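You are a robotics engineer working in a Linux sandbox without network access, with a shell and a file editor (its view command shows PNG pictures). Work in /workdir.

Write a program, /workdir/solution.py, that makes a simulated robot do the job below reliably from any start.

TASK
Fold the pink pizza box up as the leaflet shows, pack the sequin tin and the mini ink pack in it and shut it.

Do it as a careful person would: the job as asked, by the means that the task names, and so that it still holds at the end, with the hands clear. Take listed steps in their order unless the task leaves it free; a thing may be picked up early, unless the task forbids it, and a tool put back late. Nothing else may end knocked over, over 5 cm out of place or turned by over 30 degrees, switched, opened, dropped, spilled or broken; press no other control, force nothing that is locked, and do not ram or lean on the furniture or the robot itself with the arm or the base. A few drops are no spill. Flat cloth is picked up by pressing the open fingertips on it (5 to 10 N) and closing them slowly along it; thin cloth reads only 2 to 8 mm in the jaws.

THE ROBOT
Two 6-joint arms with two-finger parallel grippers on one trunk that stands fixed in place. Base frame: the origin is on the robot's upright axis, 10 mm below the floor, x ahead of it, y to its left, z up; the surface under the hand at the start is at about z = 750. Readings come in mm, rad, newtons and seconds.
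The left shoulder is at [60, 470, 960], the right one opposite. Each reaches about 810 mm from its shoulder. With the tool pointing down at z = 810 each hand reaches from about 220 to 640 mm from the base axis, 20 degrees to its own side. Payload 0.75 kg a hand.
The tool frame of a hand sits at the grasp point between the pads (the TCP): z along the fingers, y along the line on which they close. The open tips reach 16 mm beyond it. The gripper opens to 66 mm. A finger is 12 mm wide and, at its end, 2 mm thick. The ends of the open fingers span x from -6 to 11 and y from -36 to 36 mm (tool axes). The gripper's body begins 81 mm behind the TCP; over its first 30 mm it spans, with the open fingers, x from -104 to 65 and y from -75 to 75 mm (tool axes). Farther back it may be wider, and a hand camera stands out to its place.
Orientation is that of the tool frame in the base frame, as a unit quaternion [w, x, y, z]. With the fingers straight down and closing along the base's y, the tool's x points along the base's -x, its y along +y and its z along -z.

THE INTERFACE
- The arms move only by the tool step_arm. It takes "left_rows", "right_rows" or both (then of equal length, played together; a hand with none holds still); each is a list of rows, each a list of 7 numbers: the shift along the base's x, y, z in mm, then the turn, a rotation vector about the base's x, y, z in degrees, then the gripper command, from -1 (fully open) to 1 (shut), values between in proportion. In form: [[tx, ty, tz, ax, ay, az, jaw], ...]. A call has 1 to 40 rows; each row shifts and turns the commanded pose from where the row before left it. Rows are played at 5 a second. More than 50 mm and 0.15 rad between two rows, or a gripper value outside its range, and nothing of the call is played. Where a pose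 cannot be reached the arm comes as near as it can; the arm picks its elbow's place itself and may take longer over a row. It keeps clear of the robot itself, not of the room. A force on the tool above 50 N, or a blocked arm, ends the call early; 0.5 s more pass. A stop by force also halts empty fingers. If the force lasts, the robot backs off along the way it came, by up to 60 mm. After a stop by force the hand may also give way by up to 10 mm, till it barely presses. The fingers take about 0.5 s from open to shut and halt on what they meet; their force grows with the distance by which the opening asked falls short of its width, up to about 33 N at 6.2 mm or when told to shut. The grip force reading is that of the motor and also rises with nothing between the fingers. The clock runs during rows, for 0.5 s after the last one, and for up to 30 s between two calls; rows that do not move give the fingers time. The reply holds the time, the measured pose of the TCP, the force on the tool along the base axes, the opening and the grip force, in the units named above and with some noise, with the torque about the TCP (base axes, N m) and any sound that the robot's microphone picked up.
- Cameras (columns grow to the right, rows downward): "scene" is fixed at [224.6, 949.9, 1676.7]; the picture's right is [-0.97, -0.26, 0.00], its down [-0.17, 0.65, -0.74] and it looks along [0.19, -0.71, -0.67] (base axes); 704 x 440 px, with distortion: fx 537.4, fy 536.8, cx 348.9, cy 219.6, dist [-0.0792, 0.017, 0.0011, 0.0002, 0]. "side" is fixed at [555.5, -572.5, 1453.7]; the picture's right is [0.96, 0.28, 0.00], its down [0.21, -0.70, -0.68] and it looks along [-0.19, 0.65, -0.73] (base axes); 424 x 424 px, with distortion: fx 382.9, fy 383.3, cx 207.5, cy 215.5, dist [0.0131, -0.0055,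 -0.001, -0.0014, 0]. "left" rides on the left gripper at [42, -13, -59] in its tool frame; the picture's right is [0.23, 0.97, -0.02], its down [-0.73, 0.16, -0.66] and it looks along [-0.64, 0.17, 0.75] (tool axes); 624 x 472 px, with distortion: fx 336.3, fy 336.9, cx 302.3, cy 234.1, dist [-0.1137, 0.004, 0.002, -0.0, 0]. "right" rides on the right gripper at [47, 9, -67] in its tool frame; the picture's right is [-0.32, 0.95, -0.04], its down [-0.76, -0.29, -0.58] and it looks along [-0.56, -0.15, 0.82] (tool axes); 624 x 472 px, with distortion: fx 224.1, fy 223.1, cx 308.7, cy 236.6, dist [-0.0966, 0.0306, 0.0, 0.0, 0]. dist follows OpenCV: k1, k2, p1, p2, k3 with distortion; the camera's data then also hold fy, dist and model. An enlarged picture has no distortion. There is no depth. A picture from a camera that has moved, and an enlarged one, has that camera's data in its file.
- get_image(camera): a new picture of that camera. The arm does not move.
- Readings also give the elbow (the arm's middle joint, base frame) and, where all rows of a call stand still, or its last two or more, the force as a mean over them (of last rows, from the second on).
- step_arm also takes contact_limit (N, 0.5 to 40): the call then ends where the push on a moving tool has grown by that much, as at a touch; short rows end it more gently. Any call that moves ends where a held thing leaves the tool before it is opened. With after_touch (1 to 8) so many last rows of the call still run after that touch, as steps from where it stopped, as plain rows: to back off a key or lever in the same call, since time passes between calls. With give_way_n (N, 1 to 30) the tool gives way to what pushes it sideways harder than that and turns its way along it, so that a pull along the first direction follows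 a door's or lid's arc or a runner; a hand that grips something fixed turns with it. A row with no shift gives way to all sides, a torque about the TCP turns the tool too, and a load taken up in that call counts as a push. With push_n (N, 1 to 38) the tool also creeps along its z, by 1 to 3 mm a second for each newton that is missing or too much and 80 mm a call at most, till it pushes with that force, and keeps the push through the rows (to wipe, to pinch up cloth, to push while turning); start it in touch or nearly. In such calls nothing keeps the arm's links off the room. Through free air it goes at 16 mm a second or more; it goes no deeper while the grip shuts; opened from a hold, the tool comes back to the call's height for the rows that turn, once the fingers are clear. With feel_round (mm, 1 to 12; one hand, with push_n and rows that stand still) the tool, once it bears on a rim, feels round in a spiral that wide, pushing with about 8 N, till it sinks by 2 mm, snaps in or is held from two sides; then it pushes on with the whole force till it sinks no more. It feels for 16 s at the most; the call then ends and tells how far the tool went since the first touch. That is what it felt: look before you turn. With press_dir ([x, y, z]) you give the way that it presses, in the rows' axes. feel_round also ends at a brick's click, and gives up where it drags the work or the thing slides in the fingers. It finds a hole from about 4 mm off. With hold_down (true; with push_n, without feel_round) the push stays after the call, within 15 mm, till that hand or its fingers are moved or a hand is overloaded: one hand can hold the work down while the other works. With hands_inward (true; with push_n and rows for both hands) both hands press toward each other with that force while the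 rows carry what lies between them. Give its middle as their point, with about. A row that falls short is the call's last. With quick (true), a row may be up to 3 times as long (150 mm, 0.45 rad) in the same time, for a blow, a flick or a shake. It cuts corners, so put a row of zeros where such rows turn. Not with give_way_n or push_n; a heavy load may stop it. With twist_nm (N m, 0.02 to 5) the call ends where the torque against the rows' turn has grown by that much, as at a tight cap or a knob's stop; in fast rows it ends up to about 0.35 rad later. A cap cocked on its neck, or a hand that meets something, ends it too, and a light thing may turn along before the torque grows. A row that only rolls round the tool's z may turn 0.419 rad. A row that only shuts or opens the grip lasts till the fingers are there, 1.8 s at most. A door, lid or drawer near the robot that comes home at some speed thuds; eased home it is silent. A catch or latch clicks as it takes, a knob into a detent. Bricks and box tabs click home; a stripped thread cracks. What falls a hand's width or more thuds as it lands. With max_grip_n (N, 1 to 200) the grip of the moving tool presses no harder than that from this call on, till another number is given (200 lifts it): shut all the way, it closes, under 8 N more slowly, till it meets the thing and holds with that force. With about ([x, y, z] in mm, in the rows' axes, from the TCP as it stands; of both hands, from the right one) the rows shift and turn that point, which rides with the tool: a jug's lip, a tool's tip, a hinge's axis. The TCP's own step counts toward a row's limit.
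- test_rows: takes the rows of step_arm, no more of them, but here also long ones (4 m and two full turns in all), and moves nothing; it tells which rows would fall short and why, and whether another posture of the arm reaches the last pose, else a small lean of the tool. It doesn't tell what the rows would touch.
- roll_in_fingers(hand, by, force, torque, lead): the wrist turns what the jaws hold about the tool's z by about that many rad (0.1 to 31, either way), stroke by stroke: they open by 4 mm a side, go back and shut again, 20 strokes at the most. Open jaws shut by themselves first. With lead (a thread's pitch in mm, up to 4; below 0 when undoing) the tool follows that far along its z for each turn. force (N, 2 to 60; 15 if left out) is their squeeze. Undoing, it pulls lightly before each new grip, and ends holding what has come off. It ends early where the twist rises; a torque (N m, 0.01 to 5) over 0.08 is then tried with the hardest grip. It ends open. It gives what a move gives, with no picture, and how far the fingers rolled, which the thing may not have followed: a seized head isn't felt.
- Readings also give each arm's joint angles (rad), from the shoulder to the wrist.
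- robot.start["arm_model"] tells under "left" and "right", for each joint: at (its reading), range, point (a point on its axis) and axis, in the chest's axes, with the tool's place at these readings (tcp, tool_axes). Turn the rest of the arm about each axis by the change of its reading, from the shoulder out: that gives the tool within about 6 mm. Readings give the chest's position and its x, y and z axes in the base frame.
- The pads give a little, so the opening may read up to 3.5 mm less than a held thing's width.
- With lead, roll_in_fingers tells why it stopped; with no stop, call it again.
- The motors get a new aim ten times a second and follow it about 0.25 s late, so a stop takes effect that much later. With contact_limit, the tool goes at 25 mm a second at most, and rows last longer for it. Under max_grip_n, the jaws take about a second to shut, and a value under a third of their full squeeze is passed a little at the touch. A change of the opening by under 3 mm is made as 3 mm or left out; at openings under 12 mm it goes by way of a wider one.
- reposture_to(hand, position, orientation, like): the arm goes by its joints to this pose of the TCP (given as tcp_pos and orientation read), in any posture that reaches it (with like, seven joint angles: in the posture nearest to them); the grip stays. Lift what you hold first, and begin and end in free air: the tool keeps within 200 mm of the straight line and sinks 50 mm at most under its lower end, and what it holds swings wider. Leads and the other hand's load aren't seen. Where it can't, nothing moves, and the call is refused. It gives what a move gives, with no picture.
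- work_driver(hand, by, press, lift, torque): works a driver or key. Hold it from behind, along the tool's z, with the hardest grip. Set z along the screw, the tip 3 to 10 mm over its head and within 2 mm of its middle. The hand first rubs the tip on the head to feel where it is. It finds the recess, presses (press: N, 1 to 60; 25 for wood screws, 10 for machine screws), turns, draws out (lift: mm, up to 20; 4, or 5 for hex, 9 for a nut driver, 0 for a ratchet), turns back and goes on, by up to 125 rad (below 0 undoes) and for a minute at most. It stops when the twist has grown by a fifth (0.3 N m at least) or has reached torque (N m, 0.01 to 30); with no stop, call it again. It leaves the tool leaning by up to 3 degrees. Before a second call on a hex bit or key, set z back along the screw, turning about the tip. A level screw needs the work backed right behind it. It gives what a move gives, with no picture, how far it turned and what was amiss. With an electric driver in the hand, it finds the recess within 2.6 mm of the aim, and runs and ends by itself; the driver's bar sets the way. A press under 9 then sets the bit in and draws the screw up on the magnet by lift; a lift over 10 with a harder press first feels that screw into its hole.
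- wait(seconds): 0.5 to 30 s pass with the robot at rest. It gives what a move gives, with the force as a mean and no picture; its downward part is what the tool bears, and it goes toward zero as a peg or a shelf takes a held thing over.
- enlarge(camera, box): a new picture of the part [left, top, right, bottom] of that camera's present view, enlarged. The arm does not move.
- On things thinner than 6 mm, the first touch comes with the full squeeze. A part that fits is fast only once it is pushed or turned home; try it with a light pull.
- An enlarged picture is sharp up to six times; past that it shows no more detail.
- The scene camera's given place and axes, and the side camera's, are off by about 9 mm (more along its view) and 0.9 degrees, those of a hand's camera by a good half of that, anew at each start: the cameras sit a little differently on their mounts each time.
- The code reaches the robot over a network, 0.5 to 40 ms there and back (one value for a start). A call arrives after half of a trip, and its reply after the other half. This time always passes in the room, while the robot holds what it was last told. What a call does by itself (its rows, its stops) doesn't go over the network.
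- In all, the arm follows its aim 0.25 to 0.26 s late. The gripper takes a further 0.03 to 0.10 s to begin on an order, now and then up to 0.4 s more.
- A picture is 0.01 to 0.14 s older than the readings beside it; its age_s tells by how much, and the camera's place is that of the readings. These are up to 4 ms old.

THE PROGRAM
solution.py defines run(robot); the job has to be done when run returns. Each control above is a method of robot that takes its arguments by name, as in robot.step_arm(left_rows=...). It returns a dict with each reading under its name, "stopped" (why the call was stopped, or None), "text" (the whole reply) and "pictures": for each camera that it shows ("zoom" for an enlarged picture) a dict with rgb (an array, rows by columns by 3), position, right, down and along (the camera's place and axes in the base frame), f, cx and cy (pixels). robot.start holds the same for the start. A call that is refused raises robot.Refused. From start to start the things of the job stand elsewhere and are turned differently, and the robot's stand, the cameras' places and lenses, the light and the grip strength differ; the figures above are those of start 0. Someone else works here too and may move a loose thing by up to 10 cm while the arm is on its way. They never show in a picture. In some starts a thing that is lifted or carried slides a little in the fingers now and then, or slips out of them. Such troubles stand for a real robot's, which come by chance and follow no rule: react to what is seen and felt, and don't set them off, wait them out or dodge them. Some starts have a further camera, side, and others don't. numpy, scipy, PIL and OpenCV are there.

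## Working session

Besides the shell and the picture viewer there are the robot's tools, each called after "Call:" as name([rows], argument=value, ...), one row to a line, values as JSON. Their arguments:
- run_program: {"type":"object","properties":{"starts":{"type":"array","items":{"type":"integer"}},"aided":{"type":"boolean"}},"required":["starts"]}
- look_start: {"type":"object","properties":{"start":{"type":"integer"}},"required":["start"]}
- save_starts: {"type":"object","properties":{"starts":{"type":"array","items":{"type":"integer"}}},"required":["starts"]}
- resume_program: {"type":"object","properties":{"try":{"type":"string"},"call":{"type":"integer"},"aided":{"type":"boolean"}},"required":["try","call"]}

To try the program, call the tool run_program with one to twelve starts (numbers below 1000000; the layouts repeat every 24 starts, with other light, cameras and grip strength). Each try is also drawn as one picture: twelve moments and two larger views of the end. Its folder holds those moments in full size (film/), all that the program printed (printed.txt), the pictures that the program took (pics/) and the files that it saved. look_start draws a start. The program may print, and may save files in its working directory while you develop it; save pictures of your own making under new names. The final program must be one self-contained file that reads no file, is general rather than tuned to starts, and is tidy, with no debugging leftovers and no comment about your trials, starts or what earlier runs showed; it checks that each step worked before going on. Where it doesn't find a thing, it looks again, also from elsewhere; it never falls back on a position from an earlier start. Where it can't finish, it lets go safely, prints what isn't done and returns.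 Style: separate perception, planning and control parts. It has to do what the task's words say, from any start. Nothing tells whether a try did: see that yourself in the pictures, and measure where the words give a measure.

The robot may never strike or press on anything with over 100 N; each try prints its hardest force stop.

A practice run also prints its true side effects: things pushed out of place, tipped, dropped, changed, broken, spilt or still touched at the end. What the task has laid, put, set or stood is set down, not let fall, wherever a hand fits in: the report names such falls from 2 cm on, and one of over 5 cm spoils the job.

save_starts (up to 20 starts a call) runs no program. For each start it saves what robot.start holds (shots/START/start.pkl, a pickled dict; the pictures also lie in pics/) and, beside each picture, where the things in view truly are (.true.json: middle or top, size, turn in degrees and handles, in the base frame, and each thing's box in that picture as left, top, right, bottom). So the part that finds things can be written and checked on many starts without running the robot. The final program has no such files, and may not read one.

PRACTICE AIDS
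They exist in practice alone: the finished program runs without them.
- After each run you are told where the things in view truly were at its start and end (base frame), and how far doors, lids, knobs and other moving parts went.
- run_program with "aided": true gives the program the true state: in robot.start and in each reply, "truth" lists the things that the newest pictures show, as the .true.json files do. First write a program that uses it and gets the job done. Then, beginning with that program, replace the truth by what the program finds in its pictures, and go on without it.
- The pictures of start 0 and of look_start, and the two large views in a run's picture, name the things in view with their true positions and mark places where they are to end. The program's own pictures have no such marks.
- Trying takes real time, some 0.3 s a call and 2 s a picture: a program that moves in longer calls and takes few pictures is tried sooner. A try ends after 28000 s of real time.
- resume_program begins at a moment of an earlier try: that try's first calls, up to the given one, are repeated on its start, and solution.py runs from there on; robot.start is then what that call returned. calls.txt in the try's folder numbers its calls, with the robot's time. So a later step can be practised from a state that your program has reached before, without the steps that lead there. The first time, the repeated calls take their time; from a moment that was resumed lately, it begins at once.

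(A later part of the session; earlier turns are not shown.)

Call:
run_program(starts=[1,2,3,4,6,7,8,13], aided=true)

```text
start 1: the program ran to its end; ended at 1436 s after 722 calls; force stops 3, the hardest at 50 N; side effects: none; picture: runs/056_start1/film.png
truly, at the start (base frame, mm): pink pizza box middle [386.0, 236.0, 748.0], turned 30.0 degrees; sequin tin middle [458.0, -25.0, 764.0], turned 148.0 degrees; pink pizza box inside top [386.0, 237.0, 749.0], turned 30.0 degrees; mini ink pack middle [357.0, -21.0, 765.0], turned 96.0 degrees; pink pizza box back wall middle [340.0, 314.0, 748.0], turned to 0.0 degrees (shut 90.0, open 0.0); small project board middle [395.0, -15.0, 752.0], turned 92.0 degrees; pink pizza box left back ear middle [249.0, 260.0, 748.0], turned to 0.0 degrees (shut 90.0, open 0.0); pink pizza box lid middle [297.0, 389.0, 748.0], turned to -0.0 degrees (shut 90.0, open 0.0); pink pizza box right back ear middle [433.0, 367.0, 748.0], turned to -0.0 degrees (shut 90.0, open 0.0); pink pizza box left side middle [294.0, 182.0, 748.0], turned to 0.0 degrees (shut 90.0, open 0.0); pink pizza box left lid wing middle [211.0, 343.0, 748.0], turned to 0.0 degrees (shut 90.0, open 0.0); pink pizza box right side middle [479.0, 290.0, 748.0], turned to -0.0 degrees (shut 90.0, open 0.0); pink pizza box right lid wing middle [379.0, 441.0, 748.0], turned to -0.0 degrees (shut 90.0, open 0.0); pink pizza box front wall middle [432.0, 157.0, 748.0], turned to 0.0 degrees (shut 90.0, open 0.0); pink pizza box lid flap middle [255.0, 461.0, 748.0], turned to 0.0 degrees (shut 90.0, open 0.0); pink pizza box left front ear middle [340.0, 103.0, 748.0], turned to -0.0 degrees (shut 90.0, open 0.0)
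truly, at the end (base frame, mm): pink pizza box middle [312.0, 197.0, 748.0], turned 26.0 degrees; sequin tin middle [425.0, 0.0, 763.0], turned 158.0 degrees; pink pizza box inside top [311.0, 198.0, 749.0], turned 26.0 degrees; mini ink pack middle [322.0, -15.0, 764.0], turned 106.0 degrees; purple dotty washi roll middle [410.0, -336.0, 754.0], turned -27.0 degrees; pink pizza box right back ear middle [334.0, 279.0, 777.0], turned to 86.4 degrees (shut 90.0, open 0.0); pink pizza box right lid wing middle [319.0, 402.0, 748.0], turned to 0.2 degrees (shut 90.0, open 0.0); pizza box leaflet middle [627.0, 348.0, 880.0], turned -78.0 degrees; pink pizza box right side middle [387.0, 234.0, 774.0], turned to 82.7 degrees (shut 90.0, open 0.0); pink pizza box lid middle [233.0, 356.0, 748.0], turned to 0.0 degrees (shut 90.0, open 0.0); small project board middle [362.0, 0.0, 751.0], turned 102.0 degrees; pink pizza box back wall middle [272.0, 278.0, 748.0], turned to -0.0 degrees (shut 90.0, open 0.0); pink pizza box left back ear middle [231.0, 230.0, 777.0], turned to 84.5 degrees (shut 90.0, open 0.0); pink pizza box lid flap middle [197.0, 431.0, 748.0], turned to 0.2 degrees (shut 90.0, open 0.0); pink pizza box right front ear middle [389.0, 164.0, 777.0], turned to 87.7 degrees (shut 90.0, open 0.0); keeper bar middle [609.0, -354.0, 752.0], turned -72.0 degrees
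truly, parts that move: pink pizza box back wall turns from 90 (shut) to 0 (open) degrees: 0 at the start, -1.3 to 3.3 on the way, -0 at the end; pink pizza box left back ear turns from 90 (shut) to 0 (open) degrees: 0 at the start, -0.2 to 143 on the way, 84.5 at the end; pink pizza box lid turns from 90 (shut) to 0 (open) degrees: -0 at the start, -0.3 to 3.1 on the way, 0 at the end; pink pizza box right back ear turns from 90 (shut) to 0 (open) degrees: -0 at the start, -0.3 to 145.9 on the way, 86.4 at the end; pink pizza box left side turns from 90 (shut) to 0 (open) degrees: 0 at the start, 0 to 136.4 on the way, 81.6 at the end; pink pizza box left lid wing turns from 90 (shut) to 0 (open) degrees: 0 at the start, 0 to 0.4 on the way, 0.4 at the end; pink pizza box right side turns from 90 (shut) to 0 (open) degrees: -0 at the start, -0 to 137.7 on the way, 82.7 at the end; pink pizza box right lid wing turns from 90 (shut) to 0 (open) degrees: -0 at the start, -0 to 0.3 on the way, 0.2 at the end
FAILED roll_inner_wall the inner wall does not click into its slots

start 2: the program ran to its end; ended at 1204 s after 637 calls; force stops 4, the hardest at 57 N; side effects: none; picture: runs/056_start2/film.png
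truly, at the start (base frame, mm): pink pizza box middle [452.0, 291.0, 744.0], turned 126.0 degrees; sequin tin middle [396.0, -136.0, 760.0], turned 54.0 degrees; pink pizza box inside top [451.0, 291.0, 745.0], turned 126.0 degrees; mini ink pack middle [486.0, -98.0, 760.0], turned 29.0 degrees; pink pizza box right front ear middle [462.0, 432.0, 744.0], turned to -0.0 degrees (shut 90.0, open 0.0); pink pizza box right side middle [388.0, 378.0, 744.0], turned to -0.0 degrees (shut 90.0, open 0.0); iron stand base middle [504.0, -618.0, 794.0], turned -70.0 degrees; pink pizza box front wall middle [525.0, 345.0, 744.0], turned to -0.0 degrees (shut 90.0, open 0.0); brass tube middle [508.0, -738.0, 775.0], turned -137.0 degrees; pink pizza box wall top middle [548.0, 362.0, 744.0], turned to 0.0 degrees (shut 90.0, open 0.0); pink dotty washi roll middle [449.0, -757.0, 750.0], turned 46.0 degrees; pink pizza box right back ear middle [316.0, 324.0, 744.0], turned to 0.0 degrees (shut 90.0, open 0.0); pink pizza box inner wall middle [570.0, 379.0, 744.0], turned to 0.0 degrees (shut 90.0, open 0.0); pink pizza box back wall middle [379.0, 238.0, 744.0], turned to -0.0 degrees (shut 90.0, open 0.0); pink pizza box left front ear middle [589.0, 260.0, 744.0], turned to -0.0 degrees (shut 90.0, open 0.0); pink pizza box left side middle [515.0, 205.0, 744.0], turned to -0.0 degrees (shut 90.0, open 0.0)
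truly, at the end (base frame, mm): pink pizza box middle [422.0, 71.0, 744.0], turned 17.0 degrees; sequin tin middle [397.0, -136.0, 760.0], turned 53.0 degrees; pink pizza box inside top [422.0, 72.0, 745.0], turned 17.0 degrees; mini ink pack middle [488.0, -99.0, 760.0], turned 28.0 degrees; purple dotty washi roll middle [412.0, -372.0, 750.0], turned 14.0 degrees; small project board middle [439.0, -127.0, 748.0], turned -52.0 degrees; pink pizza box lid flap middle [348.0, 320.0, 744.0], turned to 0.2 degrees (shut 90.0, open 0.0); pink pizza box lid middle [372.0, 241.0, 744.0], turned to -0.0 degrees (shut 90.0, open 0.0); green dotty washi roll middle [474.0, -435.0, 750.0], turned -147.0 degrees; teal dotty washi roll middle [536.0, -348.0, 750.0], turned -135.0 degrees; pink pizza box right back ear middle [461.0, 156.0, 776.0], turned to 72.0 degrees (shut 90.0, open 0.0); pink pizza box right lid wing middle [464.0, 272.0, 744.0], turned to 0.5 degrees (shut 90.0, open 0.0); pink pizza box left back ear middle [347.0, 115.0, 776.0], turned to 86.3 degrees (shut 90.0, open 0.0); pink pizza box left lid wing middle [278.0, 216.0, 744.0], turned to 0.8 degrees (shut 90.0, open 0.0); pink pizza box left front ear middle [384.0, -7.0, 776.0], turned to 88.1 degrees (shut 90.0, open 0.0); pink pizza box wall top middle [455.0, -37.0, 769.0], turned to 32.4 degrees (shut 90.0, open 0.0)
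truly, parts that move: pink pizza box right front ear turns from 90 (shut) to 0 (open) degrees: -0 at the start, -0.3 to 150 on the way, 89.6 at the end; pink pizza box right side turns from 90 (shut) to 0 (open) degrees: -0 at the start, -0 to 136.7 on the way, 76.1 at the end; pink pizza box front wall turns from 90 (shut) to 0 (open) degrees: -0 at the start, -0.9 to 90.6 on the way, 25.9 at the end; pink pizza box wall top turns from 90 (shut) to 0 (open) degrees: 0 at the start, -5 to 57.8 on the way, 32.4 at the end; pink pizza box right back ear turns from 90 (shut) to 0 (open) degrees: 0 at the start, -0.4 to 148.8 on the way, 72 at the end; pink pizza box inner wall turns from 90 (shut) to 0 (open) degrees: 0 at the start, -4.4 to 155.5 on the way, 91 at the end; pink pizza box back wall turns from 90 (shut) to 0 (open) degrees: -0 at the start, -1.4 to 0.8 on the way, -0 at the end; pink pizza box left front ear turns from 90 (shut) to 0 (open) degrees: -0 at the start, -0.5 to 147.5 on the way, 88.1 at the end
FAILED roll_inner_wall the inner wall does not click into its slots

start 3: the program ran to its end; ended at 1950 s after 868 calls; force stops 2, the hardest at 57 N; side effects: none; picture: runs/056_start3/film.png
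truly, at the start (base frame, mm): pink pizza box middle [261.0, 257.0, 744.0], turned -8.0 degrees; sequin tin middle [439.0, -166.0, 760.0], turned -95.0 degrees; pink pizza box inside top [261.0, 258.0, 745.0], turned -8.0 degrees; mini ink pack middle [380.0, -105.0, 760.0], turned 153.0 degrees; pizza box leaflet middle [625.0, 293.0, 876.0], turned -80.0 degrees; pink pizza box right back ear middle [380.0, 330.0, 744.0], turned to 0.0 degrees (shut 90.0, open 0.0); pink pizza box right lid wing middle [384.0, 422.0, 744.0], turned to 0.0 degrees (shut 90.0, open 0.0); pink pizza box right side middle [367.0, 241.0, 744.0], turned to -0.0 degrees (shut 90.0, open 0.0); small project board middle [415.0, -117.0, 747.0], turned 46.0 degrees; pink pizza box lid middle [287.0, 433.0, 744.0], turned to 0.0 degrees (shut 90.0, open 0.0); pink pizza box back wall middle [274.0, 347.0, 744.0], turned to -0.0 degrees (shut 90.0, open 0.0); pink pizza box lid flap middle [299.0, 515.0, 744.0], turned to 0.0 degrees (shut 90.0, open 0.0); pink pizza box right front ear middle [353.0, 151.0, 744.0], turned to -0.0 degrees (shut 90.0, open 0.0); pink pizza box inner wall middle [239.0, 112.0, 744.0], turned to -0.0 degrees (shut 90.0, open 0.0); pink pizza box wall top middle [243.0, 139.0, 744.0], turned to -0.0 degrees (shut 90.0, open 0.0); pink pizza box left lid wing middle [192.0, 451.0, 744.0], turned to 0.0 degrees (shut 90.0, open 0.0)
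truly, at the end (base frame, mm): pink pizza box middle [327.0, 246.0, 744.0], turned -8.0 degrees; sequin tin middle [338.0, 227.0, 753.0], turned -101.0 degrees; pink pizza box inside top [327.0, 247.0, 745.0], turned -8.0 degrees; mini ink pack middle [281.0, 250.0, 753.0], turned 65.0 degrees; purple dotty washi roll middle [366.0, -410.0, 750.0], turned 1.0 degrees; small project board middle [417.0, -109.0, 747.0], turned 45.0 degrees; teal dotty washi roll middle [440.0, -427.0, 750.0], turned -131.0 degrees; pink pizza box back wall middle [336.0, 311.0, 770.0], turned to 87.4 degrees (shut 90.0, open 0.0); pink pizza box right back ear middle [388.0, 300.0, 770.0], turned to 89.5 degrees (shut 90.0, open 0.0); pink pizza box lid middle [328.0, 252.0, 802.0], turned to 87.0 degrees (shut 90.0, open 0.0); pink pizza box left back ear middle [283.0, 315.0, 770.0], turned to 89.5 degrees (shut 90.0, open 0.0); orange dotty washi roll middle [458.0, -519.0, 750.0], turned 134.0 degrees; keeper bar middle [553.0, -450.0, 748.0], turned -104.0 degrees; pink pizza box right lid wing middle [402.0, 236.0, 783.0], turned to 95.4 degrees (shut 90.0, open 0.0); green dotty washi roll middle [395.0, -558.0, 750.0], turned 173.0 degrees; pizza box leaflet middle [633.0, 293.0, 876.0], turned -82.0 degrees
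truly, parts that move: pink pizza box right back ear turns from 90 (shut) to 0 (open) degrees: 0 at the start, -0.1 to 143.9 on the way, 89.5 at the end; pink pizza box right lid wing turns from 90 (shut) to 0 (open) degrees: 0 at the start, 0 to 160.8 on the way, 95.4 at the end; pink pizza box right side turns from 90 (shut) to 0 (open) degrees: -0 at the start, -0 to 137.1 on the way, 89.8 at the end; pink pizza box lid turns from 90 (shut) to 0 (open) degrees: 0 at the start, -1.8 to 87 on the way, 87 at the end; pink pizza box back wall turns from 90 (shut) to 0 (open) degrees: -0 at the start, -1.1 to 90.5 on the way, 87.4 at the end; pink pizza box lid flap turns from 90 (shut) to 0 (open) degrees: 0 at the start, -18.6 to 119.4 on the way, 91.7 at the end; pink pizza box right front ear turns from 90 (shut) to 0 (open) degrees: -0 at the start, -0.3 to 149.5 on the way, 89.6 at the end; pink pizza box inner wall turns from 90 (shut) to 0 (open) degrees: -0 at the start, -4.7 to 128.6 on the way, 83.5 at the end
DONE

start 4: the program ran to its end; ended at 1872 s after 831 calls; force stops 6, the hardest at 67 N; side effects: none; picture: runs/056_start4/film.png
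truly, at the start (base frame, mm): pink pizza box middle [402.0, 58.0, 750.0], turned 16.0 degrees; sequin tin middle [320.0, -190.0, 765.0], turned 168.0 degrees; pink pizza box inside top [402.0, 59.0, 751.0], turned 16.0 degrees; mini ink pack middle [387.0, -260.0, 766.0], turned 1.0 degrees; pink pizza box left back ear middle [274.0, 114.0, 750.0], turned to 0.0 degrees (shut 90.0, open 0.0); pink pizza box left side middle [299.0, 28.0, 750.0], turned to -0.0 degrees (shut 90.0, open 0.0); pink pizza box left lid wing middle [258.0, 204.0, 750.0], turned to 0.0 degrees (shut 90.0, open 0.0); pink pizza box back wall middle [377.0, 145.0, 750.0], turned to -0.0 degrees (shut 90.0, open 0.0); small project board middle [354.0, -245.0, 753.0], turned -153.0 degrees; pink pizza box left front ear middle [325.0, -60.0, 750.0], turned to -0.0 degrees (shut 90.0, open 0.0); pink pizza box lid middle [352.0, 228.0, 750.0], turned to 0.0 degrees (shut 90.0, open 0.0); pink pizza box front wall middle [428.0, -29.0, 750.0], turned to -0.0 degrees (shut 90.0, open 0.0); pink pizza box inner wall middle [443.0, -83.0, 750.0], turned to -0.0 degrees (shut 90.0, open 0.0); pink pizza box wall top middle [436.0, -57.0, 750.0], turned to -0.0 degrees (shut 90.0, open 0.0); pink pizza box lid flap middle [329.0, 308.0, 750.0], turned to 0.0 degrees (shut 90.0, open 0.0); pink pizza box right back ear middle [479.0, 174.0, 750.0], turned to 0.0 degrees (shut 90.0, open 0.0)
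truly, at the end (base frame, mm): pink pizza box middle [353.0, 42.0, 750.0], turned 10.0 degrees; sequin tin middle [403.0, 72.0, 759.0], turned 163.0 degrees; pink pizza box inside top [353.0, 43.0, 751.0], turned 10.0 degrees; mini ink pack middle [400.0, 14.0, 760.0], turned 9.0 degrees; small project board middle [354.0, -245.0, 753.0], turned -153.0 degrees; pink pizza box lid flap middle [309.0, 295.0, 780.0], turned to -7.8 degrees (shut 90.0, open 0.0); pink pizza box left lid wing middle [248.0, 201.0, 784.0], turned to 92.2 degrees (shut 90.0, open 0.0); pink pizza box right lid wing middle [400.0, 227.0, 784.0], turned to 90.7 degrees (shut 90.0, open 0.0); pink pizza box lid middle [323.0, 215.0, 764.0], turned to 12.8 degrees (shut 90.0, open 0.0); pink pizza box wall top middle [364.0, -20.0, 801.0], turned to 95.4 degrees (shut 90.0, open 0.0); pink pizza box left front ear middle [313.0, -28.0, 775.0], turned to 89.6 degrees (shut 90.0, open 0.0); pink pizza box left back ear middle [290.0, 95.0, 775.0], turned to 87.2 degrees (shut 90.0, open 0.0); pink pizza box right back ear middle [395.0, 113.0, 775.0], turned to 87.5 degrees (shut 90.0, open 0.0); pink pizza box front wall middle [364.0, -22.0, 776.0], turned to 89.5 degrees (shut 90.0, open 0.0); pink pizza box inner wall middle [363.0, -17.0, 776.0], turned to 83.7 degrees (shut 90.0, open 0.0); pink pizza box back wall middle [338.0, 131.0, 750.0], turned to 0.5 degrees (shut 90.0, open 0.0)
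truly, parts that move: pink pizza box left back ear turns from 90 (shut) to 0 (open) degrees: 0 at the start, 0 to 147.3 on the way, 87.2 at the end; pink pizza box left side turns from 90 (shut) to 0 (open) degrees: -0 at the start, -0 to 134.3 on the way, 89.8 at the end; pink pizza box left lid wing turns from 90 (shut) to 0 (open) degrees: 0 at the start, 0 to 154.4 on the way, 92.2 at the end; pink pizza box back wall turns from 90 (shut) to 0 (open) degrees: -0 at the start, -1.3 to 90.5 on the way, 0.5 at the end; pink pizza box left front ear turns from 90 (shut) to 0 (open) degrees: -0 at the start, -0.5 to 146.4 on the way, 89.6 at the end; pink pizza box lid turns from 90 (shut) to 0 (open) degrees: 0 at the start, -1.1 to 90.5 on the way, 12.8 at the end; pink pizza box front wall turns from 90 (shut) to 0 (open) degrees: -0 at the start, -1.8 to 90.7 on the way, 89.5 at the end; pink pizza box inner wall turns from 90 (shut) to 0 (open) degrees: -0 at the start, -6.5 to 132.5 on the way, 83.7 at the end
FAILED shut the lid does not stay shut

start 6: the program ran to its end; ended at 1271 s after 696 calls; force stops 0; side effects: none; picture: runs/056_start6/film.png
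truly, at the start (base frame, mm): pink pizza box middle [368.0, 153.0, 736.0], turned 51.0 degrees; sequin tin middle [301.0, -170.0, 752.0], turned 166.0 degrees; pink pizza box inside top [367.0, 154.0, 737.0], turned 51.0 degrees; mini ink pack middle [372.0, -205.0, 752.0], turned 147.0 degrees; pink pizza box right side middle [435.0, 237.0, 736.0], turned to -0.0 degrees (shut 90.0, open 0.0); pink pizza box right back ear middle [364.0, 292.0, 736.0], turned to 0.0 degrees (shut 90.0, open 0.0); pink pizza box right front ear middle [506.0, 179.0, 736.0], turned to -0.0 degrees (shut 90.0, open 0.0); pink pizza box back wall middle [297.0, 210.0, 736.0], turned to -0.0 degrees (shut 90.0, open 0.0); pink pizza box front wall middle [439.0, 96.0, 736.0], turned to -0.0 degrees (shut 90.0, open 0.0); pink pizza box wall top middle [461.0, 79.0, 736.0], turned to -0.0 degrees (shut 90.0, open 0.0); pizza box leaflet middle [672.0, 198.0, 868.0], turned -95.0 degrees; pink pizza box inner wall middle [483.0, 61.0, 736.0], turned to 0.0 degrees (shut 90.0, open 0.0); pink pizza box right lid wing middle [287.0, 342.0, 736.0], turned to 0.0 degrees (shut 90.0, open 0.0); small project board middle [336.0, -203.0, 740.0], turned -109.0 degrees; pink pizza box left side middle [301.0, 69.0, 736.0], turned to -0.0 degrees (shut 90.0, open 0.0); pink pizza box lid middle [229.0, 264.0, 736.0], turned to -0.0 degrees (shut 90.0, open 0.0)
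truly, at the end (base frame, mm): pink pizza box middle [353.0, 76.0, 737.0], turned 19.0 degrees; sequin tin middle [301.0, -170.0, 752.0], turned 166.0 degrees; pink pizza box inside top [353.0, 78.0, 738.0], turned 19.0 degrees; mini ink pack middle [372.0, -205.0, 752.0], turned 147.0 degrees; small project board middle [336.0, -203.0, 740.0], turned -109.0 degrees; teal dotty washi roll middle [360.0, -431.0, 743.0], turned -125.0 degrees; pink pizza box right back ear middle [394.0, 165.0, 771.0], turned to 72.5 degrees (shut 90.0, open 0.0); purple dotty washi roll middle [229.0, -418.0, 743.0], turned -71.0 degrees; pink pizza box lid middle [296.0, 245.0, 737.0], turned to 0.0 degrees (shut 90.0, open 0.0); pink pizza box right lid wing middle [387.0, 279.0, 737.0], turned to 0.9 degrees (shut 90.0, open 0.0); pink pizza box left back ear middle [270.0, 115.0, 771.0], turned to 87.5 degrees (shut 90.0, open 0.0); pink pizza box inner wall middle [388.0, -26.0, 770.0], turned to 89.7 degrees (shut 90.0, open 0.0); pink pizza box back wall middle [324.0, 162.0, 737.0], turned to -0.0 degrees (shut 90.0, open 0.0); pink pizza box lid flap middle [269.0, 323.0, 737.0], turned to 0.4 degrees (shut 90.0, open 0.0); pink pizza box left front ear middle [312.0, -4.0, 772.0], turned to 89.1 degrees (shut 90.0, open 0.0); pink pizza box wall top middle [391.0, -35.0, 747.0], turned to 18.4 degrees (shut 90.0, open 0.0)
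truly, parts that move: pink pizza box right side turns from 90 (shut) to 0 (open) degrees: -0 at the start, -0 to 136 on the way, 65.4 at the end; pink pizza box right back ear turns from 90 (shut) to 0 (open) degrees: 0 at the start, 0 to 150.3 on the way, 72.5 at the end; pink pizza box right front ear turns from 90 (shut) to 0 (open) degrees: -0 at the start, -1 to 149.3 on the way, 77.9 at the end; pink pizza box back wall turns from 90 (shut) to 0 (open) degrees: -0 at the start, -1.9 to 1.1 on the way, -0 at the end; pink pizza box front wall turns from 90 (shut) to 0 (open) degrees: -0 at the start, -3.6 to 90.6 on the way, 10 at the end; pink pizza box wall top turns from 90 (shut) to 0 (open) degrees: -0 at the start, -4.7 to 61.9 on the way, 18.4 at the end; pink pizza box inner wall turns from 90 (shut) to 0 (open) degrees: 0 at the start, -4.8 to 155.4 on the way, 89.7 at the end; pink pizza box right lid wing turns from 90 (shut) to 0 (open) degrees: 0 at the start, 0 to 1.1 on the way, 0.9 at the end
FAILED roll_inner_wall the inner wall does not click into its slots

start 7: the program ran to its end; ended at 1502 s after 844 calls; force stops 1, the hardest at 57 N; side effects: none; picture: runs/056_start7/film.png
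truly, at the start (base frame, mm): pink pizza box middle [365.0, 43.0, 741.0], turned -3.0 degrees; sequin tin middle [318.0, -362.0, 756.0], turned -56.0 degrees; pink pizza box inside top [365.0, 45.0, 742.0], turned -3.0 degrees; mini ink pack middle [277.0, -282.0, 756.0], turned 89.0 degrees; small project board middle [292.0, -316.0, 744.0], turned 12.0 degrees; pink pizza box left side middle [258.0, 50.0, 741.0], turned to -0.0 degrees (shut 90.0, open 0.0); pink pizza box left front ear middle [253.0, -42.0, 741.0], turned to -0.0 degrees (shut 90.0, open 0.0); pink pizza box front wall middle [359.0, -47.0, 741.0], turned to -0.0 degrees (shut 90.0, open 0.0); pink pizza box left back ear middle [263.0, 139.0, 741.0], turned to 0.0 degrees (shut 90.0, open 0.0); pink pizza box wall top middle [358.0, -76.0, 741.0], turned to -0.0 degrees (shut 90.0, open 0.0); pink pizza box back wall middle [370.0, 134.0, 741.0], turned to -0.0 degrees (shut 90.0, open 0.0); pink pizza box inner wall middle [356.0, -103.0, 741.0], turned to 0.0 degrees (shut 90.0, open 0.0); pink pizza box right side middle [471.0, 37.0, 741.0], turned to -0.0 degrees (shut 90.0, open 0.0); pink pizza box right front ear middle [466.0, -54.0, 741.0], turned to -0.0 degrees (shut 90.0, open 0.0); pink pizza box left lid wing middle [278.0, 230.0, 741.0], turned to 0.0 degrees (shut 90.0, open 0.0); teal dotty washi roll middle [311.0, -610.0, 747.0], turned -123.0 degrees
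truly, at the end (base frame, mm): pink pizza box middle [334.0, 94.0, 741.0], turned 15.0 degrees; sequin tin middle [318.0, -362.0, 756.0], turned -56.0 degrees; pink pizza box inside top [334.0, 96.0, 742.0], turned 15.0 degrees; mini ink pack middle [277.0, -282.0, 756.0], turned 89.0 degrees; small project board middle [292.0, -316.0, 744.0], turned 12.0 degrees; pink pizza box right back ear middle [384.0, 181.0, 776.0], turned to 71.1 degrees (shut 90.0, open 0.0); pink pizza box left back ear middle [257.0, 140.0, 774.0], turned to 85.9 degrees (shut 90.0, open 0.0); pink pizza box lid middle [288.0, 266.0, 741.0], turned to 0.0 degrees (shut 90.0, open 0.0); pink pizza box right lid wing middle [381.0, 294.0, 741.0], turned to 1.3 degrees (shut 90.0, open 0.0); pink pizza box back wall middle [311.0, 182.0, 741.0], turned to -0.0 degrees (shut 90.0, open 0.0); pink pizza box lid flap middle [267.0, 346.0, 741.0], turned to 0.3 degrees (shut 90.0, open 0.0); pink pizza box right side middle [425.0, 119.0, 763.0], turned to 60.3 degrees (shut 90.0, open 0.0); pink pizza box wall top middle [364.0, -19.0, 752.0], turned to 39.8 degrees (shut 90.0, open 0.0); pink pizza box left lid wing middle [194.0, 244.0, 741.0], turned to 0.3 degrees (shut 90.0, open 0.0); pink pizza box left side middle [248.0, 71.0, 765.0], turned to 71.1 degrees (shut 90.0, open 0.0); pink pizza box left front ear middle [291.0, 18.0, 775.0], turned to 88.6 degrees (shut 90.0, open 0.0)
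truly, parts that move: pink pizza box left side turns from 90 (shut) to 0 (open) degrees: -0 at the start, -0 to 135.2 on the way, 71.1 at the end; pink pizza box left front ear turns from 90 (shut) to 0 (open) degrees: -0 at the start, -0.1 to 147.1 on the way, 88.6 at the end; pink pizza box front wall turns from 90 (shut) to 0 (open) degrees: -0 at the start, -2.3 to 91 on the way, 10.8 at the end; pink pizza box left back ear turns from 90 (shut) to 0 (open) degrees: 0 at the start, -0.3 to 146.9 on the way, 85.9 at the end; pink pizza box wall top turns from 90 (shut) to 0 (open) degrees: -0 at the start, -2.1 to 55.7 on the way, 39.8 at the end; pink pizza box back wall turns from 90 (shut) to 0 (open) degrees: -0 at the start, -1.3 to 0.9 on the way, -0 at the end; pink pizza box inner wall turns from 90 (shut) to 0 (open) degrees: 0 at the start, -4.9 to 155.5 on the way, 129.2 at the end; pink pizza box right side turns from 90 (shut) to 0 (open) degrees: -0 at the start, -0 to 136.6 on the way, 60.3 at the end
FAILED roll_inner_wall the inner wall does not click into its slots

start 8: the program ran to its end; ended at 1292 s after 712 calls; force stops 1, the hardest at 50 N; side effects: none; picture: runs/056_start8/film.png
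truly, at the start (base frame, mm): pink pizza box middle [481.0, 96.0, 747.0], turned -20.0 degrees; sequin tin middle [405.0, -165.0, 762.0], turned -2.0 degrees; pink pizza box inside top [482.0, 97.0, 748.0], turned -20.0 degrees; mini ink pack middle [472.0, -229.0, 762.0], turned -143.0 degrees; small project board middle [449.0, -207.0, 750.0], turned -111.0 degrees; pink pizza box left side middle [381.0, 133.0, 747.0], turned to -0.0 degrees (shut 90.0, open 0.0); pink pizza box inner wall middle [430.0, -42.0, 747.0], turned to 0.0 degrees (shut 90.0, open 0.0); pink pizza box left back ear middle [413.0, 218.0, 747.0], turned to 0.0 degrees (shut 90.0, open 0.0); pink pizza box left front ear middle [349.0, 48.0, 747.0], turned to -0.0 degrees (shut 90.0, open 0.0); pink pizza box wall top middle [440.0, -16.0, 747.0], turned to -0.0 degrees (shut 90.0, open 0.0); pink pizza box front wall middle [450.0, 11.0, 747.0], turned to -0.0 degrees (shut 90.0, open 0.0); pink pizza box left lid wing middle [454.0, 300.0, 747.0], turned to 0.0 degrees (shut 90.0, open 0.0); pink pizza box back wall middle [513.0, 181.0, 747.0], turned to -0.0 degrees (shut 90.0, open 0.0); pink pizza box right front ear middle [549.0, -27.0, 747.0], turned to -0.0 degrees (shut 90.0, open 0.0); pink pizza box lid middle [543.0, 262.0, 747.0], turned to 0.0 degrees (shut 90.0, open 0.0); purple dotty washi roll middle [314.0, -520.0, 754.0], turned -11.0 degrees
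truly, at the end (base frame, mm): pink pizza box middle [406.0, 131.0, 747.0], turned 2.0 degrees; sequin tin middle [405.0, -165.0, 762.0], turned -2.0 degrees; pink pizza box inside top [406.0, 132.0, 748.0], turned 2.0 degrees; mini ink pack middle [472.0, -229.0, 762.0], turned -143.0 degrees; small project board middle [449.0, -207.0, 750.0], turned -111.0 degrees; pink pizza box lid flap middle [399.0, 392.0, 747.0], turned to 0.2 degrees (shut 90.0, open 0.0); pink pizza box lid middle [401.0, 309.0, 747.0], turned to -0.0 degrees (shut 90.0, open 0.0); pink pizza box left back ear middle [341.0, 193.0, 780.0], turned to 86.6 degrees (shut 90.0, open 0.0); pink pizza box left lid wing middle [304.0, 310.0, 747.0], turned to 0.1 degrees (shut 90.0, open 0.0); pink pizza box right back ear middle [471.0, 204.0, 781.0], turned to 72.1 degrees (shut 90.0, open 0.0); purple dotty washi roll middle [314.0, -520.0, 754.0], turned -11.0 degrees; pink pizza box right lid wing middle [498.0, 315.0, 747.0], turned to 0.6 degrees (shut 90.0, open 0.0); pink pizza box back wall middle [403.0, 222.0, 747.0], turned to -0.0 degrees (shut 90.0, open 0.0); pink pizza box inner wall middle [409.0, 13.0, 785.0], turned to 73.8 degrees (shut 90.0, open 0.0); teal dotty washi roll middle [405.0, -538.0, 754.0], turned -162.0 degrees; pink pizza box wall top middle [409.0, 14.0, 759.0], turned to 6.3 degrees (shut 90.0, open 0.0)
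truly, parts that move: pink pizza box left side turns from 90 (shut) to 0 (open) degrees: -0 at the start, -0 to 136.5 on the way, 71.9 at the end; pink pizza box inner wall turns from 90 (shut) to 0 (open) degrees: 0 at the start, -2.5 to 156.4 on the way, 73.8 at the end; pink pizza box left back ear turns from 90 (shut) to 0 (open) degrees: 0 at the start, -0.1 to 146.9 on the way, 86.6 at the end; pink pizza box left front ear turns from 90 (shut) to 0 (open) degrees: -0 at the start, -0.4 to 147.3 on the way, 83.1 at the end; pink pizza box wall top turns from 90 (shut) to 0 (open) degrees: -0 at the start, -4.8 to 24.1 on the way, 6.3 at the end; pink pizza box front wall turns from 90 (shut) to 0 (open) degrees: -0 at the start, -2.4 to 91.7 on the way, 12.5 at the end; pink pizza box left lid wing turns from 90 (shut) to 0 (open) degrees: 0 at the start, 0 to 0.1 on the way, 0.1 at the end; pink pizza box back wall turns from 90 (shut) to 0 (open) degrees: -0 at the start, -1.3 to 3.5 on the way, -0 at the end
FAILED roll_inner_wall the inner wall does not click into its slots

start 13: the program ran to its end; ended at 674 s after 436 calls; force stops 0; side effects: none; picture: runs/056_start13/film.png
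truly, at the start (base frame, mm): pink pizza box middle [347.0, 165.0, 744.0], turned 5.0 degrees; sequin tin middle [397.0, -33.0, 761.0], turned 95.0 degrees; pink pizza box inside top [347.0, 166.0, 745.0], turned 5.0 degrees; mini ink pack middle [448.0, -100.0, 760.0], turned -62.0 degrees; pink pizza box back wall middle [339.0, 255.0, 744.0], turned to 0.0 degrees (shut 90.0, open 0.0); pink pizza box right back ear middle [445.0, 264.0, 744.0], turned to 0.0 degrees (shut 90.0, open 0.0); pink pizza box right side middle [453.0, 174.0, 744.0], turned to 0.0 degrees (shut 90.0, open 0.0); pink pizza box lid middle [331.0, 342.0, 744.0], turned to 0.0 degrees (shut 90.0, open 0.0); pink pizza box left back ear middle [233.0, 245.0, 744.0], turned to -0.0 degrees (shut 90.0, open 0.0); pink pizza box left side middle [240.0, 155.0, 744.0], turned to -0.0 degrees (shut 90.0, open 0.0); pink pizza box front wall middle [355.0, 74.0, 744.0], turned to 0.0 degrees (shut 90.0, open 0.0); pink pizza box right lid wing middle [428.0, 354.0, 744.0], turned to 0.0 degrees (shut 90.0, open 0.0); small project board middle [431.0, -85.0, 748.0], turned -137.0 degrees; pink pizza box right front ear middle [461.0, 83.0, 744.0], turned to -0.0 degrees (shut 90.0, open 0.0); pink pizza box wall top middle [357.0, 46.0, 744.0], turned to -0.1 degrees (shut 90.0, open 0.0); pink pizza box inner wall middle [360.0, 18.0, 744.0], turned to -0.1 degrees (shut 90.0, open 0.0)
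truly, at the end (base frame, mm): pink pizza box middle [439.0, 247.0, 744.0], turned 21.0 degrees; sequin tin middle [410.0, -27.0, 759.0], turned 90.0 degrees; pink pizza box inside top [438.0, 248.0, 745.0], turned 21.0 degrees; mini ink pack middle [456.0, -98.0, 759.0], turned -66.0 degrees; purple dotty washi roll middle [448.0, -379.0, 750.0], turned -11.0 degrees; pink pizza box right back ear middle [486.0, 362.0, 769.0], turned to -0.0 degrees (shut 90.0, open 0.0); pink pizza box lid middle [374.0, 413.0, 744.0], turned to -0.0 degrees (shut 90.0, open 0.0); pink pizza box right lid wing middle [463.0, 451.0, 744.0], turned to 0.0 degrees (shut 90.0, open 0.0); pink pizza box lid flap middle [344.0, 490.0, 744.0], turned to 0.0 degrees (shut 90.0, open 0.0); pink pizza box back wall middle [406.0, 331.0, 744.0], turned to 0.0 degrees (shut 90.0, open 0.0); pizza box leaflet middle [624.0, 344.0, 875.0], turned -79.0 degrees; small project board middle [440.0, -82.0, 747.0], turned -142.0 degrees; pink pizza box left lid wing middle [282.0, 380.0, 744.0], turned to 0.0 degrees (shut 90.0, open 0.0); pink pizza box right side middle [519.0, 278.0, 769.0], turned to 78.5 degrees (shut 90.0, open 0.0); pink pizza box left back ear middle [306.0, 292.0, 744.0], turned to 0.3 degrees (shut 90.0, open 0.0); teal dotty washi roll middle [550.0, -425.0, 750.0], turned -121.0 degrees
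truly, parts that move: pink pizza box back wall turns from 90 (shut) to 0 (open) degrees: 0 at the start, -1.1 to 0.3 on the way, 0 at the end; pink pizza box right back ear turns from 90 (shut) to 0 (open) degrees: 0 at the start, 0 to 0 on the way, -0 at the end; pink pizza box right side turns from 90 (shut) to 0 (open) degrees: 0 at the start, 0 to 136.8 on the way, 78.5 at the end; pink pizza box lid turns from 90 (shut) to 0 (open) degrees: 0 at the start, -0.1 to 0.1 on the way, -0 at the end; pink pizza box left back ear turns from 90 (shut) to 0 (open) degrees: -0 at the start, -0 to 0.4 on the way, 0.3 at the end; pink pizza box left side turns from 90 (shut) to 0 (open) degrees: -0 at the start, -0 to 0.1 on the way, 0.1 at the end; pink pizza box front wall turns from 90 (shut) to 0 (open) degrees: 0 at the start, -0.7 to 0.5 on the way, 0.2 at the end; pink pizza box right lid wing turns from 90 (shut) to 0 (open) degrees: 0 at the start, 0 to 0 on the way, 0 at the end
FAILED fold_side_walls the left side does not stay up
```

```bash
cd /workdir && ls runs | tail -20 && wc -l src/*.py dev/*.py
```

```text
049_start0
050_start0
051_start0
052_start0
053_start0
054_start12
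054_start2
054_start7
055_start0
055_start12
055_start5
055_start7
056_start1
056_start13
056_start2
056_start3
056_start4
056_start6
056_start7
056_start8
   282 src/a_geometry.py
   605 src/b_perception.py
   249 src/c_control.py
   545 src/d_planning.py
   415 src/e_job.py
    29 dev/c1.py
    37 dev/c2.py
    18 dev/c3.py
    12 dev/c4.py
    14 dev/calls.py
    10 dev/common.py
    29 dev/dry.py
     0 dev/e1.py
    18 dev/e2.py
    18 dev/e3.py
    25 dev/e4.py
     8 dev/ed.py
    27 dev/fake.py
    32 dev/feas.py
     8 dev/h1.py
    58 dev/hooks.py
     8 dev/it.py
    43 dev/lib.py
    32 dev/looks.py
    19 dev/m1.py
    15 dev/m2.py
    10 dev/m3.py
    12 dev/m4.py
     9 dev/m5.py
    12 dev/mont.py
    13 dev/p1.py
    13 dev/sight.py
    17 dev/sv.py
     7 dev/t1.py
    18 dev/t2.py
    18 dev/top.py
    11 dev/tr.py
    10 dev/wr.py
  2706 total
```

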